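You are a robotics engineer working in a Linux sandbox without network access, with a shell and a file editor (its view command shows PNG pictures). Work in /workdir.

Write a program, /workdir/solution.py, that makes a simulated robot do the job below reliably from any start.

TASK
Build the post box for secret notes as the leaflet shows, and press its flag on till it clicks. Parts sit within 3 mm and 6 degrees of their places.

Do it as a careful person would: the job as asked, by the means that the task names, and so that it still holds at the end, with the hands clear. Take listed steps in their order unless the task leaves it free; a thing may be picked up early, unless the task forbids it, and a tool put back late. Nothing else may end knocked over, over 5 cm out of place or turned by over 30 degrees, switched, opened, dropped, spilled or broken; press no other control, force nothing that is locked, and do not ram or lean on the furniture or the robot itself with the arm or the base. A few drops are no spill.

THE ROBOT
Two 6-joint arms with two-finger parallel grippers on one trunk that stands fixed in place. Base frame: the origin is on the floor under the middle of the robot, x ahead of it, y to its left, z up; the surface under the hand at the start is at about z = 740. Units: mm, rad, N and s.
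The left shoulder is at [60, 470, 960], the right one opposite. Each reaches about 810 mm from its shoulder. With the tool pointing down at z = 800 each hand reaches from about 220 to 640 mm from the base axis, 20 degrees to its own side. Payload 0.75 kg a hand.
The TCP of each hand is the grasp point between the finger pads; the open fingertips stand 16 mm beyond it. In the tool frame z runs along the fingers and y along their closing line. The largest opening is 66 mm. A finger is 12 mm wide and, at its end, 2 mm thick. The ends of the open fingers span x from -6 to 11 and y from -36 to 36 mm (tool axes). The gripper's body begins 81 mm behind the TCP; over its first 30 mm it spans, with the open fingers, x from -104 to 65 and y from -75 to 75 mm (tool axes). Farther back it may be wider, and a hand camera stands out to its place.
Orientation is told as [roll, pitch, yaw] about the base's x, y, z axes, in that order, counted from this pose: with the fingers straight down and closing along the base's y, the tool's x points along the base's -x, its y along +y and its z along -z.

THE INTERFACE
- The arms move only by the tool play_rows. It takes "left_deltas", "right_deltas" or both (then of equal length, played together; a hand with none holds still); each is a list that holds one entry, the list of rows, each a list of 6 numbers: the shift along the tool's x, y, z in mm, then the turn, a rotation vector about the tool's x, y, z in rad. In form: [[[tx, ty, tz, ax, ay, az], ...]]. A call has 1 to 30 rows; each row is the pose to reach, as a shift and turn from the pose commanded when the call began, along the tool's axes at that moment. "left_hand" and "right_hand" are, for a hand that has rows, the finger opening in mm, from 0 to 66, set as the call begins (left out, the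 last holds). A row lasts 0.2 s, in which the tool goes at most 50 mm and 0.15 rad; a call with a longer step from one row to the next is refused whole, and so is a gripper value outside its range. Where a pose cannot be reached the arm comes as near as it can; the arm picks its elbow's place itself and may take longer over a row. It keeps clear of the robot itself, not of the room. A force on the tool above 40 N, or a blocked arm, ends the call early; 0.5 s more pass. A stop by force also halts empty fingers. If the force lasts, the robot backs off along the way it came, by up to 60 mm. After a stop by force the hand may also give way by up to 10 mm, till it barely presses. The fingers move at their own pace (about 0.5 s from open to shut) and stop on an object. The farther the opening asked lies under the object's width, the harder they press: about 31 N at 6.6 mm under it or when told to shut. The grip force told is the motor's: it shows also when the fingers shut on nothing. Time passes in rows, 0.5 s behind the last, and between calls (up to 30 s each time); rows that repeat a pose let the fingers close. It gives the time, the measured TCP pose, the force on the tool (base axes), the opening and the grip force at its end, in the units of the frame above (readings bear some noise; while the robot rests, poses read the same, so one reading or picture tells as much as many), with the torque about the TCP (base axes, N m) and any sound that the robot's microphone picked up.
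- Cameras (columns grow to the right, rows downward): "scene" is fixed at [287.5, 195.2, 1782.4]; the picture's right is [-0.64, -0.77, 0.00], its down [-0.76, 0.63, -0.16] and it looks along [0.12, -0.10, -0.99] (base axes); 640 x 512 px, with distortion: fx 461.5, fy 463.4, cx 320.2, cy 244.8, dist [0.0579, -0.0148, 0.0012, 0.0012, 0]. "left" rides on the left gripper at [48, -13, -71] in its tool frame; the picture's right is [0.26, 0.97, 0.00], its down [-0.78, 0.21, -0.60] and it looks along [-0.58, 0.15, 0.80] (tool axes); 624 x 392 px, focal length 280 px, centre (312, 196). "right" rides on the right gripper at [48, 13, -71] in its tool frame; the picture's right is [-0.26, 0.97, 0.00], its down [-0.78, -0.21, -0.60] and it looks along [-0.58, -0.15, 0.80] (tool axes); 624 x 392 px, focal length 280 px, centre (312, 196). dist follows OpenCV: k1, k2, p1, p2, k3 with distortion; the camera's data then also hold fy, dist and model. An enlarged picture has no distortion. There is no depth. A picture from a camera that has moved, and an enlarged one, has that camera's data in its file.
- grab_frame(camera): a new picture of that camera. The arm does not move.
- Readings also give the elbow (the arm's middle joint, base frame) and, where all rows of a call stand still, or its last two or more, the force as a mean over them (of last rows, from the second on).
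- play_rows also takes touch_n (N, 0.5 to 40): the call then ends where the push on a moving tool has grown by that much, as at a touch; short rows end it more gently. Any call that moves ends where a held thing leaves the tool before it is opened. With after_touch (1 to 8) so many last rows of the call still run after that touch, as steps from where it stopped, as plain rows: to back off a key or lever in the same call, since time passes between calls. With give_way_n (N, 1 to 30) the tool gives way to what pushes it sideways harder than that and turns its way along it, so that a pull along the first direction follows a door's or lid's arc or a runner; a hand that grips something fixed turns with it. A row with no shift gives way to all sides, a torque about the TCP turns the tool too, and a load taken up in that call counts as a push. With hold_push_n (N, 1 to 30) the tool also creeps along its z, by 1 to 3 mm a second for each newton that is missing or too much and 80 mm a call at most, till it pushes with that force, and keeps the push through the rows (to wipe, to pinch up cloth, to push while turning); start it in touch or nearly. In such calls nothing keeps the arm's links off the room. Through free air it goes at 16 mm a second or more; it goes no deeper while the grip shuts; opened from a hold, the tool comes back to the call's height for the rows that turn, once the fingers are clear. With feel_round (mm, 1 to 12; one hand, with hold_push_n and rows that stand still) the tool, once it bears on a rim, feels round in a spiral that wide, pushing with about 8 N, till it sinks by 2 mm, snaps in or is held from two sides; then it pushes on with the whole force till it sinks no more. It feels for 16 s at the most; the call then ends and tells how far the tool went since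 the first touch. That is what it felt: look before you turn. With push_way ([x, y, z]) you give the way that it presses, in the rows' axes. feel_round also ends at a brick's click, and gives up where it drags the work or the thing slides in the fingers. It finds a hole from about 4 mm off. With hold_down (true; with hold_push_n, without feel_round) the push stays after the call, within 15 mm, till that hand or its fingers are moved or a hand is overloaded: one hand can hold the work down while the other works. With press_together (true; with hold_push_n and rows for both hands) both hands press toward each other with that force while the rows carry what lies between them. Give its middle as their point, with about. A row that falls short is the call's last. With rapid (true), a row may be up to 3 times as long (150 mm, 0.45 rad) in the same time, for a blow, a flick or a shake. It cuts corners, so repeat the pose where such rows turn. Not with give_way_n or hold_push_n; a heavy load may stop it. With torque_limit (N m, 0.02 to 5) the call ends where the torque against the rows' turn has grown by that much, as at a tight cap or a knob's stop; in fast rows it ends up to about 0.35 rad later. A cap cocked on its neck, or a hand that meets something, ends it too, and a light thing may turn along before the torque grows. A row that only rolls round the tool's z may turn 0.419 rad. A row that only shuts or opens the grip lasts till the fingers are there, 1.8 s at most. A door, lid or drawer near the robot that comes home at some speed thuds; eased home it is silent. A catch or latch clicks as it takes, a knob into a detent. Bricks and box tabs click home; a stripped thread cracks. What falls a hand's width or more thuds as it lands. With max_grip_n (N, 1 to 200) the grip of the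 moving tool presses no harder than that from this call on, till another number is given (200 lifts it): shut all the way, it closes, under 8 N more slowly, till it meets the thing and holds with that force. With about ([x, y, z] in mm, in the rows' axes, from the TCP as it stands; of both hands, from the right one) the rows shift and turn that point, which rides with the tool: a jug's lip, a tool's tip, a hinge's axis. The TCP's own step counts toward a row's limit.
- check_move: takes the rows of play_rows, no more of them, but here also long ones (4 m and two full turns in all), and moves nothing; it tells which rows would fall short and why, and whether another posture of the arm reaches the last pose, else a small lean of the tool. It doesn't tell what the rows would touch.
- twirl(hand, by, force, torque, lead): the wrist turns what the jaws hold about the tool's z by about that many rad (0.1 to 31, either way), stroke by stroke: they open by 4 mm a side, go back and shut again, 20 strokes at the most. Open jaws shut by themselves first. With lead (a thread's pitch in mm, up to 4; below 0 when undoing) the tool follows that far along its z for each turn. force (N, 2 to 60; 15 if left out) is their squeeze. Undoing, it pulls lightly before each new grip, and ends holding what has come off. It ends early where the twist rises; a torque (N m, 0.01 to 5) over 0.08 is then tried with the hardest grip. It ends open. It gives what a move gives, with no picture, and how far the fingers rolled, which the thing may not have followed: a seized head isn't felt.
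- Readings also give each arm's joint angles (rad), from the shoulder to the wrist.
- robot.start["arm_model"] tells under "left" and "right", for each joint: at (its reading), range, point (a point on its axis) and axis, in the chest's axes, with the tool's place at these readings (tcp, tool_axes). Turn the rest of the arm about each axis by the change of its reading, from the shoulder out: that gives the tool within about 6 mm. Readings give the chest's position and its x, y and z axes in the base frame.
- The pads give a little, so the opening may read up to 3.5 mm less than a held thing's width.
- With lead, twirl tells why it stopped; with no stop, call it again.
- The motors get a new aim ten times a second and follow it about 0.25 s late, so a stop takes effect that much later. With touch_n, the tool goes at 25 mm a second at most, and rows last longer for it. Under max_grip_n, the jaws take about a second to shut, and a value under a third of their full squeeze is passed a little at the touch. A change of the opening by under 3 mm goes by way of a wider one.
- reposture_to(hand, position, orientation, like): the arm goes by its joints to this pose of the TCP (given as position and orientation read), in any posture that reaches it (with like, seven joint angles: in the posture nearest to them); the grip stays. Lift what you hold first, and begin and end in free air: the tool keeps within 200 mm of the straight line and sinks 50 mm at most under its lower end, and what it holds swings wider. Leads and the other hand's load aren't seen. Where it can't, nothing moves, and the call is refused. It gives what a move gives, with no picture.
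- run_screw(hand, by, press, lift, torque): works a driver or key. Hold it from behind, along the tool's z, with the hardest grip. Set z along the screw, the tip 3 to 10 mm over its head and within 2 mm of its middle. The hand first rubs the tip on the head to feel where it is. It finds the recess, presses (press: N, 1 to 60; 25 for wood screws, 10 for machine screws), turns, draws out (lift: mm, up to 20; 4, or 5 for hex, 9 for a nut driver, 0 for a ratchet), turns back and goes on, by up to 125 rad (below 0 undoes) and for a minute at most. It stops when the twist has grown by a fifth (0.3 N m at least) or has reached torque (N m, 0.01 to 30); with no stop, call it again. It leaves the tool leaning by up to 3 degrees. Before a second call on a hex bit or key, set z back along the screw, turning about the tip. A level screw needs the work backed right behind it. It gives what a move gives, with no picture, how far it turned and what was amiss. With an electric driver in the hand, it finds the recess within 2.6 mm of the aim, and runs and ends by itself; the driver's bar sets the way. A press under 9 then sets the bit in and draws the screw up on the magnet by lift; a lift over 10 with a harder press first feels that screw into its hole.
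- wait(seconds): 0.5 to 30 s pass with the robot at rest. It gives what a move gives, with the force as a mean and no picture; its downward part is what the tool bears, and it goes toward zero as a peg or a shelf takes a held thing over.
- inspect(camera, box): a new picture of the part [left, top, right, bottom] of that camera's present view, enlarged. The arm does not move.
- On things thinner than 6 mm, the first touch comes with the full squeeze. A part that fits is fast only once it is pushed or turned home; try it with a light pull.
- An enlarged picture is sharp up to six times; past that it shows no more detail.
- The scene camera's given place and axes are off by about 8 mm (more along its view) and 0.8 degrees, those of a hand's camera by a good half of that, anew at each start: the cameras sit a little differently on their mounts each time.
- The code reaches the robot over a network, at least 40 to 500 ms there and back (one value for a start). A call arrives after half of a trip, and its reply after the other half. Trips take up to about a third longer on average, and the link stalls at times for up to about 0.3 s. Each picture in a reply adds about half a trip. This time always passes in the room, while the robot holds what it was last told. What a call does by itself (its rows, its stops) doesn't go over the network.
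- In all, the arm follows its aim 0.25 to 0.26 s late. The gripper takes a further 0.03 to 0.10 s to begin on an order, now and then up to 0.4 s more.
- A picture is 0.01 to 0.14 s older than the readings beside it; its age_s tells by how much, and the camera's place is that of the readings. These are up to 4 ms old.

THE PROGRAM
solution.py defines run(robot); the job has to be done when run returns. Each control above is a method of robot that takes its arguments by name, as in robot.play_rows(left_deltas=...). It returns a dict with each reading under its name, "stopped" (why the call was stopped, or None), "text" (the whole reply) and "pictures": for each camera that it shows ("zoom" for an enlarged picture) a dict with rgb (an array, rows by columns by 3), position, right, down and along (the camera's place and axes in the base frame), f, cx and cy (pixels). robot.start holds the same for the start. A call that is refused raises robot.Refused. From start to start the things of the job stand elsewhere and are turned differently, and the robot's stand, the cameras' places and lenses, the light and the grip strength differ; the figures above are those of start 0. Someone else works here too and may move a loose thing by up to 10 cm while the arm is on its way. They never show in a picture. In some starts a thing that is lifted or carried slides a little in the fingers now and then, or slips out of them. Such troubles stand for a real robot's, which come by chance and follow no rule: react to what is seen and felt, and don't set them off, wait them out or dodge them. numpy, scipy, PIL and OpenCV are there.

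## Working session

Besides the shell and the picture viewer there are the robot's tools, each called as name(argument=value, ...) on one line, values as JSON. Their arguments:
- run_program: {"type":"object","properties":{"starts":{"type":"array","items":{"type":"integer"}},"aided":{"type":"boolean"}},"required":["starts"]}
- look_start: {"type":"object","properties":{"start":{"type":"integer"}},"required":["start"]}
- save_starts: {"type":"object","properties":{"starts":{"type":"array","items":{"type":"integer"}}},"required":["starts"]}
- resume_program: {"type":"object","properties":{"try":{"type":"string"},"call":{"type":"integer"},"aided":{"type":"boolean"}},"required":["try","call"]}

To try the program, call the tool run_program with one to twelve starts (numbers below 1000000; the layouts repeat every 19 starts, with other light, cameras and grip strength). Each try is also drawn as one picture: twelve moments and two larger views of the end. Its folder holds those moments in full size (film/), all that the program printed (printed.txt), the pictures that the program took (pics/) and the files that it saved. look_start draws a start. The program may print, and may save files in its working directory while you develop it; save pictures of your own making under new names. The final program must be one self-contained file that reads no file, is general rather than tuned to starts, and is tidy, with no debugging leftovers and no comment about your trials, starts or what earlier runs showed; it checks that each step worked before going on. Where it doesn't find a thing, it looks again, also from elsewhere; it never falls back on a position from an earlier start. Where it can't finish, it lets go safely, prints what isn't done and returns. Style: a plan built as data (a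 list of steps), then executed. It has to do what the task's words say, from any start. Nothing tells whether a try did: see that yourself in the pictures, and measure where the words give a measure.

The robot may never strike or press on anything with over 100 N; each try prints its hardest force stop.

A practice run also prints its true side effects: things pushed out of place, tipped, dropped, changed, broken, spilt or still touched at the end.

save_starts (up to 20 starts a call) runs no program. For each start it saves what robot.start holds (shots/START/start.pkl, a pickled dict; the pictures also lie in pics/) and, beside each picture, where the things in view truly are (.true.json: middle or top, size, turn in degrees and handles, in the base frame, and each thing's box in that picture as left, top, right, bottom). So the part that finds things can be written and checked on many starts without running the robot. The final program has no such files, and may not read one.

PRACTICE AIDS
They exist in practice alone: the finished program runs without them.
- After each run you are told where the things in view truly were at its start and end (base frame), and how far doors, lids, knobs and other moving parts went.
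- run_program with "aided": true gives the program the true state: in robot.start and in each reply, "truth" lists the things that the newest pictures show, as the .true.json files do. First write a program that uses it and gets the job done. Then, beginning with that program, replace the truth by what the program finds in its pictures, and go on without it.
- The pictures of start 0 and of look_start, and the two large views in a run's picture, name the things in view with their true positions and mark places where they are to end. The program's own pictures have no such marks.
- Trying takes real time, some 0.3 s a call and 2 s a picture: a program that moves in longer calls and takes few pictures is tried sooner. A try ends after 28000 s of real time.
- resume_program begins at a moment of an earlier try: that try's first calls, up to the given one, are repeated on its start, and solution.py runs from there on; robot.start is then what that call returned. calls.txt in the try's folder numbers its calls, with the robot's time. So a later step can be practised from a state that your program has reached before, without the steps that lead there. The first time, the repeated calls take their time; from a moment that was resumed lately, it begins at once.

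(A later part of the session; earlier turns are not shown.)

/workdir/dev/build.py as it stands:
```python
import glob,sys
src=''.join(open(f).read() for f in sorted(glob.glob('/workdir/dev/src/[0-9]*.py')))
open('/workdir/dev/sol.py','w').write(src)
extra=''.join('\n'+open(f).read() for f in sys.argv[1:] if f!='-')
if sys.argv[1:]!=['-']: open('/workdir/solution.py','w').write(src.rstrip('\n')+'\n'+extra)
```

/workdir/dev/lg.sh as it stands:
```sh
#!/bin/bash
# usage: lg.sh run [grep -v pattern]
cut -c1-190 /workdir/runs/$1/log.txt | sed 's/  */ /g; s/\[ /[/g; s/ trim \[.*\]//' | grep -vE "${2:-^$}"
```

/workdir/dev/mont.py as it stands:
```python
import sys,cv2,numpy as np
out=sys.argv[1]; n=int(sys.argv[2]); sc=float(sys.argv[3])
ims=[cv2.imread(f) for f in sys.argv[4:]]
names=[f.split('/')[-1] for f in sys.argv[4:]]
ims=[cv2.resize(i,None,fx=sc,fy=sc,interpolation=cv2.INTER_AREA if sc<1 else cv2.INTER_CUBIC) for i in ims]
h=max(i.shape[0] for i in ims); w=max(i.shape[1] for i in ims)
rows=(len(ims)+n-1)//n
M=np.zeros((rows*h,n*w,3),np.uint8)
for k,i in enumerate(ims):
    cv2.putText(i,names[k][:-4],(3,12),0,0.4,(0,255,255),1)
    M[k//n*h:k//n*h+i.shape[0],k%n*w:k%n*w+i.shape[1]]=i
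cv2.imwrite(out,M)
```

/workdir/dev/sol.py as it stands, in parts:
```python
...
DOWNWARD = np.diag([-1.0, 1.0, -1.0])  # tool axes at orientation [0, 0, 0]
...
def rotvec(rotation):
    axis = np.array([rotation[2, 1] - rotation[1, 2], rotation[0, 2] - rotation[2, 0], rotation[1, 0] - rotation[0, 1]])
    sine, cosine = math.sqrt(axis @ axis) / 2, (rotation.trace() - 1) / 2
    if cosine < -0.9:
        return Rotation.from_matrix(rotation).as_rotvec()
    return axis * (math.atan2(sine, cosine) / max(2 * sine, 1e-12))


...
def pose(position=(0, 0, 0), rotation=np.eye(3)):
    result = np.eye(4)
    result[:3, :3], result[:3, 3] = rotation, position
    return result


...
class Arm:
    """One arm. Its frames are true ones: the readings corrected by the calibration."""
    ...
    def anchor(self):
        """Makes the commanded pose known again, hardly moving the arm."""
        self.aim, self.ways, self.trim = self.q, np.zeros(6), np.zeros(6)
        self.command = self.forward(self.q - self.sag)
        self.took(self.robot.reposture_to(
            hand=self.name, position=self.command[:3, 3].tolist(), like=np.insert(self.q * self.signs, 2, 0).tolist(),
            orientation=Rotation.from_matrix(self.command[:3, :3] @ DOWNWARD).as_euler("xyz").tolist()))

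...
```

resume_program(try="029_start9", call=187, aided=true)

```text
start 9: the program ran to its end; ended at 639 s after 91 calls; force stops 0; side effects: wj wall left is still touched; picture: runs/030_start9/film.png
truly, at the start (base frame, mm): post box base middle [348.0, -10.0, 750.0], turned 180.0 degrees; grooved post middle [302.0, 152.0, 785.0], turned -96.0 degrees; grooved post middle [267.0, 200.0, 785.0], turned 17.0 degrees; grooved post middle [489.0, 133.0, 785.0], turned -82.0 degrees; grooved post middle [343.0, 204.0, 785.0], turned -158.0 degrees; slotted wall middle [328.0, -155.0, 783.0], turned -90.0 degrees; plywood wall middle [404.0, -155.0, 783.0], turned -90.0 degrees; plywood wall middle [366.0, -155.0, 783.0], turned -90.0 degrees; plywood wall middle [442.0, -155.0, 783.0], turned -90.0 degrees; post box roof middle [477.0, 316.0, 765.0], turned -168.0 degrees; flag middle [507.0, 15.0, 769.0], turned -121.0 degrees; stick-on wax seal middle [412.0, 455.0, 787.0], turned -90.0 degrees; seal holder middle [443.0, 455.0, 762.0], turned -90.0 degrees; note bundle middle [395.0, -395.0, 748.0], turned -6.0 degrees; leaflet middle [704.0, -15.0, 873.0], turned -98.0 degrees; creased sheet right corner middle [342.0, 563.0, 751.0], turned to -16.0 degrees (shut -180.0, open 0.0)
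truly, at the end (base frame, mm): post box base middle [349.0, -10.0, 750.0], turned 180.0 degrees; grooved post middle [391.0, -52.0, 791.0], turned 90.0 degrees; grooved post middle [308.0, -58.0, 805.0], turned -1.0 degrees; grooved post middle [390.0, 84.0, 761.0], turned -179.0 degrees; grooved post middle [308.0, 34.0, 791.0], turned -90.0 degrees; slotted wall middle [328.0, -155.0, 783.0], turned -90.0 degrees; plywood wall middle [447.0, 43.0, 752.0], turned -77.0 degrees; plywood wall middle [353.0, 36.0, 797.0], turned 2.0 degrees; plywood wall middle [442.0, -155.0, 783.0], turned -90.0 degrees; post box roof middle [477.0, 316.0, 765.0], turned -168.0 degrees; flag middle [508.0, 15.0, 769.0], turned -121.0 degrees; leaflet middle [704.0, -15.0, 873.0], turned -98.0 degrees; stick-on wax seal middle [412.0, 455.0, 787.0], turned -90.0 degrees; seal holder middle [443.0, 455.0, 762.0], turned -90.0 degrees; note bundle middle [395.0, -395.0, 748.0], turned -6.0 degrees
truly, parts that move: creased sheet right corner turns from -180 (shut) to 0 (open) degrees: -16 at the start, -16 to -16 on the way, -16 at the end; pink mailer left inner wall turns from 90 (shut) to 0 (open) degrees: 0 at the start, 0 to 0 on the way, 0 at the end; pink mailer left lid wing turns from 90 (shut) to 0 (open) degrees: 0 at the start, 0 to 0 on the way, 0 at the end; pink mailer lid turns from 90 (shut) to 0 (open) degrees: -0 at the start, -0 to -0 on the way, -0 at the end; creased sheet front flap turns from 180 (shut) to 0 (open) degrees: 17.9 at the start, 17.9 to 17.9 on the way, 17.9 at the end
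```

```bash
cd /workdir; dev/lg.sh 030_start9 | head -120
```

```text
 call 189 reposture_to STOPPED stopped (right hand): the arm was blocked (hand on the robot's body); the commanded pose is now the measured one
 189 426 choices [0.36]
 189 426 build right yellow wall [404. -155. 746.] [42. -0. 20.] [0. 0. 61.] 19.0
 193 438 v021 spot 0.89 0.85 [414.87 -153.26 746.28]
 197 446 r down [0.24 0.52 14.43 0.83 -1.45 0.14] F [-2.7 -2.7 0.4] w 18.0
 202 452 r closed [-0.14 -0.86 6.61 0.09 -0.9 0.74] F [-2.2 -0.4 4.8] w 3.0
 207 460 v022 gauge part [0.65, 0.72] box [0.69, 0.57] (0, 30) base [357.54 -9.42 739.04] -0.07
 210 471 r sink [-1.41 -2.97 85.29 -0.18 0.72 -0.2 ] F [-2.5 -2.1 0.8] w 2.9
 211 472 r sink [-0.53 -1.03 84.76 0.32 0.56 -0.27] F [0.3 1.2 0.9] w 2.9
 213 472 v023 gauge part [0.69, 0.88] box [0.76, 0.56] (0, 30) base [358.09 -8.77 738.75] -0.06
 213 472 r ready [-1.08 -1.53 84.59 -1.14 1.2 -0.24] F [0.3 1.2 0.9] w 2.9
 214 481 r sink [-0.73 -1.65 83.41 -1.15 1. 0.31] F [-0.6 -0.1 -0.3] w 2.9
 215 484 r sink [-0.45 -0.81 78.82 -1. 1.04 0.08] F [-1.3 -1.7 0.3] w 2.9
 216 485 r sink [-0.46 -0.62 77.72 -1.02 1.06 0.07] F [-1.7 -2. -0.4] w 2.9
 217 488 r sink [0.22 0.28 76.14 -0.83 0.99 -0.01] F [-0.6 -0.2 1.2] w 2.9
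 218 492 r sink [0.34 0.11 70.95 -0.85 0.99 0.1 ] F [-0.4 -0.8 0.9] w 2.9
 220 492 v024 gauge part [0.74, 0.88] box [0.75, 0.56] (0, 30) base [358.25 -8.57 739.09] 0.1
 220 492 r tried [0.38 -0.08 70.3 -0.99 1.04 -0.19] F [-0.4 -0.8 0.9] w 2.9 70.9
 221 503 r sink [1.19 -0.01 51.32 -0.82 0.92 -0.26] F [0.2 0.8 1.3] w 2.9
 222 507 r sink [0.71 -0.26 31.68 -0.71 0.96 -0.29] F [-0.7 0.6 1.6] w 2.9
 223 511 r sink [0.59 -1.02 10.92 -0.83 1. -0.33] F [0. -0.1 1. ] w 2.9
 224 512 r sink [0.9 -0.67 6.57 -0.74 0.91 -0.38] F [0.4 0.3 0.7] w 2.9
 225 515 r sink [0.62 -0.54 2.55 -0.5 0.86 -0.08] F [0.5 0.3 1.1] w 2.9
 226 517 r sink [0.8 -0.71 0.78 -0.44 0.87 -0.18] F [0.1 -1. 3.2] w 3.0
 227 519 r sink [1.5 0.46 0.47 0.03 1.01 -0.27] F [-0.8 -4. 7.6] w 3.0
 229 519 v025 gauge part [0.28, 0.74] box [0.67, 0.51] (0, 30) base [358.6 -9.02 739.27] -0.23
 229 519 r pressed [0.63 2.33 1.08 1.18 1.38 -0.84] F [-0.8 -4. 7.6] w 3.0 1.8
CHECKPOINT 4 call 231
 231 528 choices [0.02, 0.98]
 231 528 build right blue wall [376.77 -153.05 746.31] [0. 42. 20.] [0. 0. 61.] 19.0
 235 540 v026 spot 0.93 0.84 [375.51 -153.45 746.32]
 238 548 r down [1.04 -1.64 -0.78 -0.32 0.2 0.1 ] F [0.6 0.8 0.5] w 18.0
 243 553 r closed [-0.06 -1.31 0.1 -0.26 0.09 0.03] F [-0.4 -0.2 0. ] w 3.0
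 249 567 v027 gauge part [0.83, 0.87] box [0.68, 0.67] (0, 12) base [358. -10.22 739.35] -0.16
 254 578 r sink [0.05 0.32 88.41 -0.16 -0.17 0.15] F [0.9 2.2 0.3] w 2.9
 255 580 r sink [-0.62 -0.2 84.58 -0.28 -0.24 -0.1 ] F [1. 2.2 -0.1] w 2.9
 257 580 v028 gauge part [0.88, 0.87] box [0.67, 0.67] (0, 5.0) base [357.96 -9.72 739.31] -0.15
 257 580 r ready [-1.34 -0.91 84.18 -0.24 -0.24 -0.31] F [1. 2.2 -0.1] w 2.9
 258 586 r sink [-1.63 -0.49 80.08 -0.14 -0.22 -0.11] F [-0.9 -0.7 0.5] w 2.9
 259 588 r sink [-1.58 -0.44 78.45 -0.1 -0.15 -0.08] F [-0.8 -0.6 0.2] w 2.9
 260 589 r sink [-2.03 -0.27 75.51 0.01 0.09 -0.09] F [-2. -3.8 -0.2] w 2.9
 261 590 r sink [-0.97 0.75 74.11 0.3 -0.14 -0.21] F [-2.3 -2.4 0.7] w 2.9
 262 592 r sink [-0.62 0.37 72.51 0.29 -0.17 -0.17] F [-0.6 -1.7 -0.2] w 2.9
 264 592 v029 gauge part [0.89, 0.82] box [0.64, 0.64] (0, 5.0) base [358.07 -10.18 738.97] -0.14
 264 592 r tried [-0.19 0.06 72.41 0.56 -0.23 -0.04] F [-0.6 -1.7 -0.2] w 2.9 72.7
 265 600 r sink [1.39 -0.83 53.11 0.36 -0.46 0.33] F [0.6 0.3 0.8] w 2.9
 266 604 r sink [-0.53 0.67 33.49 0.59 -0.27 -0.01] F [0.8 0.5 1.1] w 2.9
 267 608 r sink [1.06 -1.51 18.93 0.06 -0.77 -0.15] F [-0.4 -0.4 5.3] w 3.1
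 269 608 v030 gauge part [0.67, 0.52] box [0.59, 0.62] (0, 30) base [357.79 -10.4 738.85] -0.11
 269 608 r pressed [-0.37 -0.35 19.32 0.76 -0.19 -0.26] F [-0.4 -0.4 5.3] w 3.1 19.8
 270 620 r sink [-1.92 1.42 0.74 1.19 0. -0.04] F [-1.4 -0.9 2. ] w 2.8
 271 623 r sink [-0.83 -0.15 0.56 0.78 -0.26 -0.32] F [-3.3 -3.8 7. ] w 2.8
 272 625 r sink [0.19 -1.03 0.48 0.38 -0.33 -0.1 ] F [-3.5 -3.8 8.7] w 2.8
 273 628 r sink [1.34 -1.63 0.51 0.29 -0.61 -0.01] F [-2.1 -2.4 12.1] w 3.1
 275 628 v031 gauge part [0.0, 0.42] box [0.68, 0.54] (0, 30) base [357.53 -10.46 739.21] -0.22
 275 628 r pressed [-0.47 -2.79 1.55 -0.83 0.44 1.83] F [-2.1 -2.4 12.1] w 3.1 2.0
 276 638 r sink [1.78 -4.62 1.36 -1.2 -0.49 1.21] F [-0.5 -2.2 17. ] w 3.7
 278 638 v032 gauge part [0.07, 0.21] box [0.62, 0.52] (0, 30) base [357.53 -10.46 739.21] -0.22
Traceback (most recent call last):
 File "solution.py", line 1404, in run
 J.build_in(kind); ckpt(J,str(i))
 ~~~~~~~~~~^^^^^^
 File "solution.py", line 1293, in build_in
 self.insert(arm, seat)
 ~~~~~~~~~~~^^^^^^^^^^^
 File "solution.py", line 1276, in insert
 if self.enter(arm, seat) and self.press_home(arm, seat):
 ~~~~~~~~~~~~~~~^^^^^^^^^^^
 File "solution.py", line 1260, in press_home
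 self.gauge(arm)
 ~~~~~~~~~~^^^^^
 File "solution.py", line 1210, in gauge
 raise Trouble(f"can't make out the {part.kind} at the box")
solmod.Trouble: can't make out the blue wall at the box
```

View /workdir/runs/030_start9/film.png

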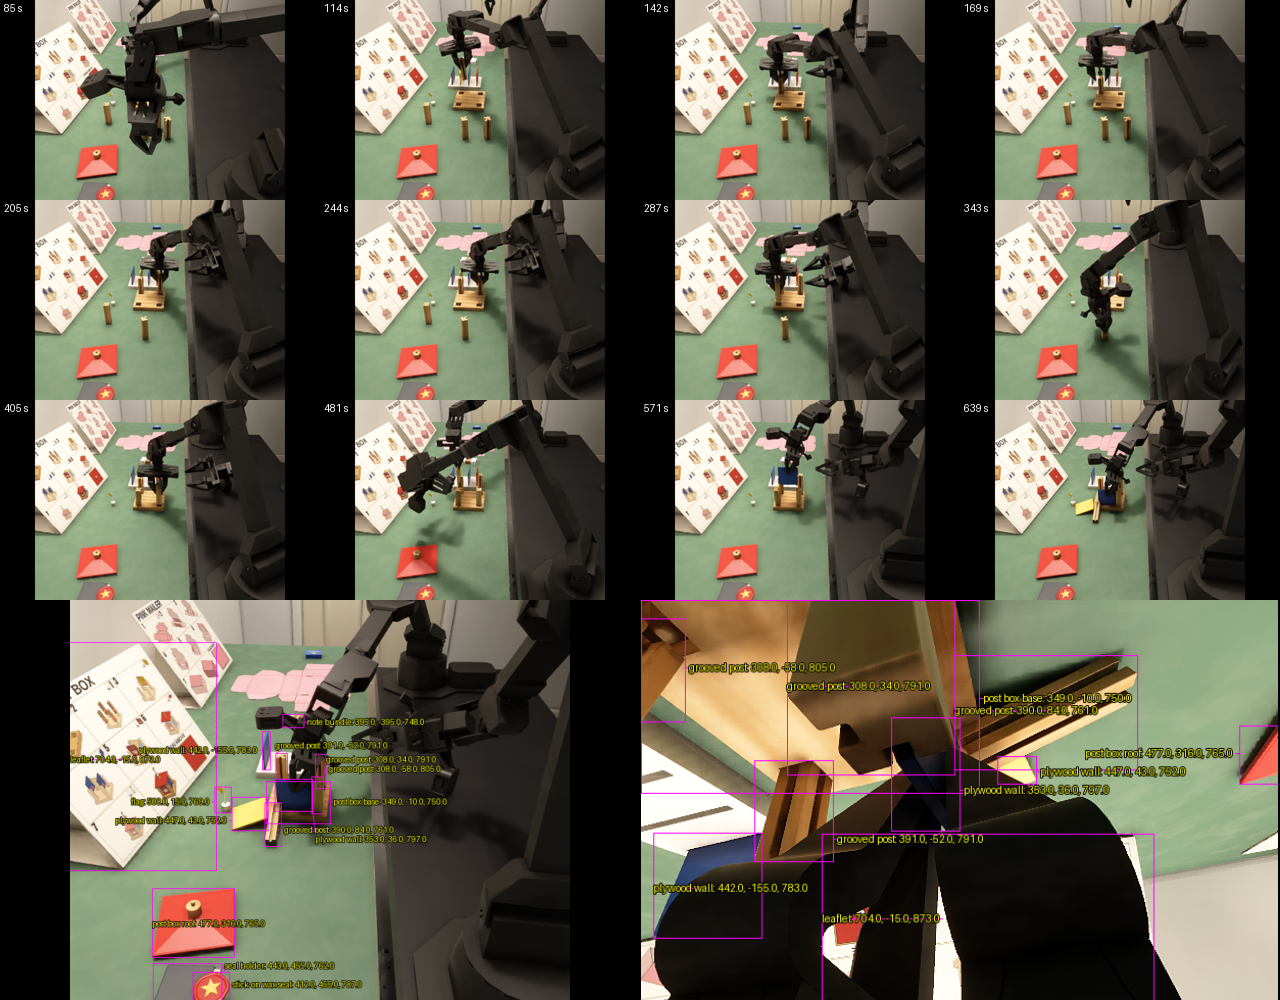

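```bash
cd /workdir/runs/030_start9; python ../../dev/mont.py ../../dev/a.png 1 1 v022.jpg v025.jpg v030.jpg v031.jpg
```

```text
(no output)
```

View /workdir/dev/a.png

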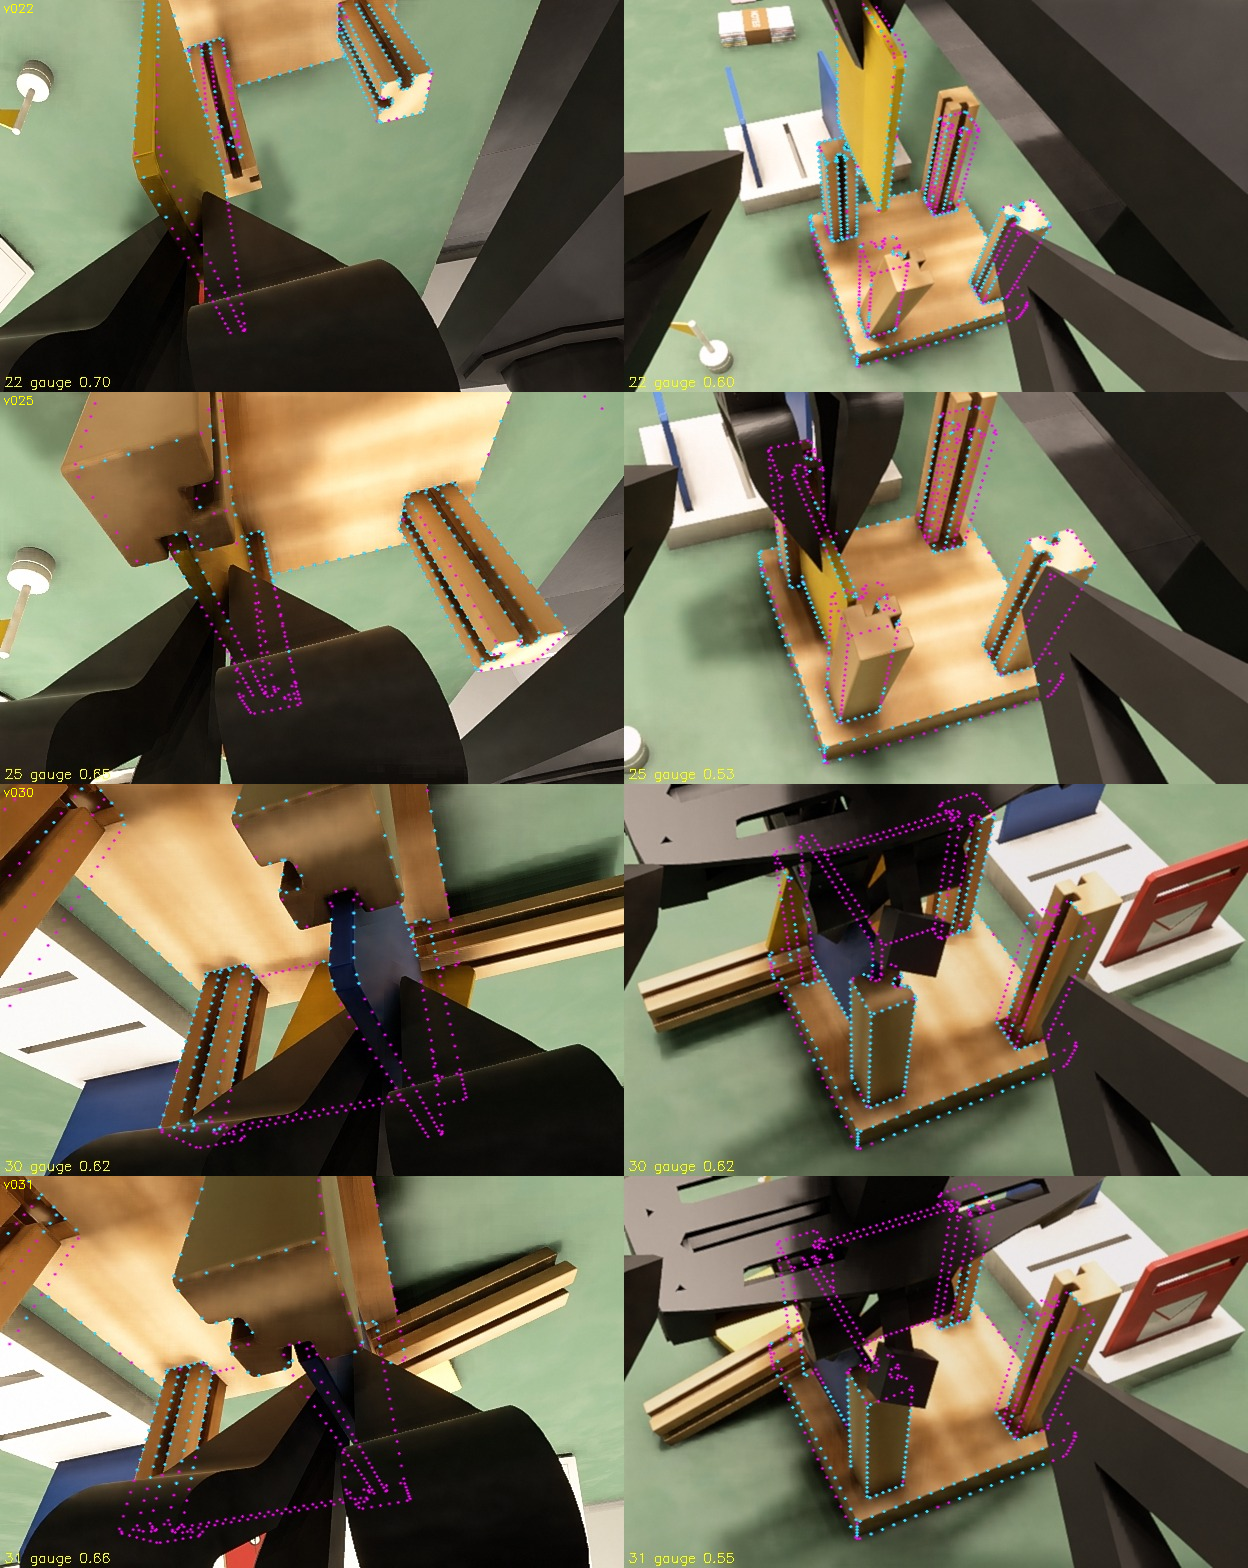

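```bash
cd /workdir; cat > dev/ex6.py <<'E'
def run(robot):
    sys.stdout=open('log.txt','w',buffering=1)
    a=Arm(robot,'right'); a.anchor(); first=True
    for x,y in [(300,-100),(220,-100),(180,-100),(140,-100),(100,-100),(50,-100),(0,-100),(-50,-100),(180,0),(100,0),(0,0),(200,-250),(100,-200),(250,-470),(300,-470)]:
        fr=[pose((x,y,z),DOWNWARD) for z in range(1000,700,-10)]
        rows=[inv(a.command)@f for f in fr]
        r=robot.check_move(right_deltas=[[[*map(float,q[:3,3]),*map(float,rotvec(q[:3,:3]))] for q in rows]])
        print(x,y,r['text'][:260].replace('\n',' | '))
    print(r.keys())
E
python dev/build.py dev/dbg.py dev/dv.py dev/ex6.py
```

```text
(no output)
```

run_program(starts=[9], aided=true)

```text
start 9: the program ran to its end; ended at 4 s after 16 calls; force stops 0; side effects: none; picture: runs/031_start9/film.png
truly, at the start (base frame, mm): post box base middle [348.0, -10.0, 750.0], turned 180.0 degrees; grooved post middle [302.0, 152.0, 785.0], turned -96.0 degrees; grooved post middle [267.0, 200.0, 785.0], turned 17.0 degrees; grooved post middle [489.0, 133.0, 785.0], turned -82.0 degrees; grooved post middle [343.0, 204.0, 785.0], turned -158.0 degrees; slotted wall middle [328.0, -155.0, 783.0], turned -90.0 degrees; plywood wall middle [404.0, -155.0, 783.0], turned -90.0 degrees; plywood wall middle [366.0, -155.0, 783.0], turned -90.0 degrees; plywood wall middle [442.0, -155.0, 783.0], turned -90.0 degrees; post box roof middle [477.0, 316.0, 765.0], turned -168.0 degrees; flag middle [507.0, 15.0, 769.0], turned -121.0 degrees; stick-on wax seal middle [412.0, 455.0, 787.0], turned -90.0 degrees; seal holder middle [443.0, 455.0, 762.0], turned -90.0 degrees; note bundle middle [395.0, -395.0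, 748.0], turned -6.0 degrees; leaflet middle [704.0, -15.0, 873.0], turned -98.0 degrees; creased sheet right corner middle [342.0, 563.0, 751.0], turned to -16.0 degrees (shut -180.0, open 0.0)
truly, at the end (base frame, mm): post box base middle [348.0, -10.0, 750.0], turned 180.0 degrees; grooved post middle [302.0, 152.0, 785.0], turned -96.0 degrees; grooved post middle [267.0, 200.0, 785.0], turned 17.0 degrees; grooved post middle [489.0, 133.0, 785.0], turned -82.0 degrees; grooved post middle [343.0, 204.0, 785.0], turned -158.0 degrees; slotted wall middle [328.0, -155.0, 783.0], turned -90.0 degrees; plywood wall middle [404.0, -155.0, 783.0], turned -90.0 degrees; plywood wall middle [366.0, -155.0, 783.0], turned -90.0 degrees; plywood wall middle [442.0, -155.0, 783.0], turned -90.0 degrees; post box roof middle [477.0, 316.0, 765.0], turned -168.0 degrees; flag middle [507.0, 15.0, 769.0], turned -121.0 degrees; stick-on wax seal middle [412.0, 455.0, 787.0], turned -90.0 degrees; seal holder middle [443.0, 455.0, 762.0], turned -90.0 degrees; note bundle middle [395.0, -395.0, 748.0], turned -6.0 degrees; leaflet middle [704.0, -15.0, 873.0], turned -98.0 degrees; creased sheet right corner middle [342.0, 563.0, 751.0], turned to -16.0 degrees (shut -180.0, open 0.0)
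truly, parts that move: creased sheet right corner turns from -180 (shut) to 0 (open) degrees: -16 at the start, -16 to -16 on the way, -16 at the end
```

```bash
cd /workdir; cat runs/031_start9/log.txt
```

```text
300 -100 every row is in reach
220 -100 right hand would fall short: row 25, 26, 27, 28, 29, 30 (row 25: the arm would meet the robot's body; short by 6.0 mm and 0.0 rad; no clear posture reaches the last pose from here; it does with the tool turned by [0.0, 0.262, 0.0] rad about the base axes)
180 -100 right hand would fall short: row 17, 18, 19, 20, 21, 22, 23, 24, 25, 26, 27, 28, 29, 30 (row 17: the arm would meet the robot's body; short by 13.0 mm and 0.0 rad; no clear posture reaches the last pose from here)
140 -100 right hand would fall short: row 17, 18, 19, 20, 21, 22, 23, 24, 25, 26, 27, 28, 29, 30 (row 17: the arm would meet the robot's body; short by 13.0 mm and 0.0 rad; no clear posture reaches the last pose from here)
100 -100 right hand would fall short: row 16, 17, 18, 19, 20, 21, 22, 23, 24, 25, 26, 27, 28, 29, 30 (row 16: the arm would meet the robot's body; short by 4.0 mm and 0.0 rad; no clear posture reaches the last pose from here)
50 -100 right hand would fall short: row 17, 18, 19, 20, 21, 22, 23, 24, 25, 26, 27, 28, 29, 30 (row 17: the arm would meet the robot's body; short by 13.0 mm and 0.0 rad; no clear posture reaches the last pose from here)
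0 -100 right hand would fall short: row 17, 18, 19, 20, 21, 22, 23, 24, 25, 26, 27, 28, 29, 30 (row 17: the arm would meet the robot's body; short by 13.0 mm and 0.0 rad; no clear posture reaches the last pose from here)
-50 -100 right hand would fall short: row 16, 17, 18, 19, 20, 21, 22, 23, 24, 25, 26, 27, 28, 29, 30 (row 16: the arm would meet the robot's body; short by 4.0 mm and 0.0 rad; no clear posture reaches the last pose from here)
180 0 right hand would fall short: row 17, 18, 19, 20, 21, 22, 23, 24, 25, 26, 27, 28, 29, 30 (row 17: the arm would meet the robot's body; short by 13.0 mm and 0.0 rad; no clear posture reaches the last pose from here)
100 0 right hand would fall short: row 17, 18, 19, 20, 21, 22, 23, 24, 25, 26, 27, 28, 29, 30 (row 17: the arm would meet the robot's body; short by 13.0 mm and 0.0 rad; no clear posture reaches the last pose from here)
0 0 right hand would fall short: row 16, 17, 18, 19, 20, 21, 22, 23, 24, 25, 26, 27, 28, 29, 30 (row 16: the arm would meet the robot's body; short by 4.0 mm and 0.0 rad; no clear posture reaches the last pose from here)
200 -250 right hand would fall short: row 22, 23, 24, 25, 26, 27, 28, 29, 30 (row 22: the arm would meet the robot's body; short by 5.0 mm and 0.0 rad; no clear posture reaches the last pose from here; it does with the tool turned by [0.0, 0.524, 0.0] rad about the bas
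100 -200 right hand would fall short: row 17, 18, 19, 20, 21, 22, 23, 24, 25, 26, 27, 28, 29, 30 (row 17: the arm would meet the robot's body; short by 13.0 mm and 0.0 rad; no clear posture reaches the last pose from here)
250 -470 every row is in reach
300 -470 every row is in reach
dict_keys(['stopped', 'text', 'every row is in reach', 'truth', 'pictures'])
```

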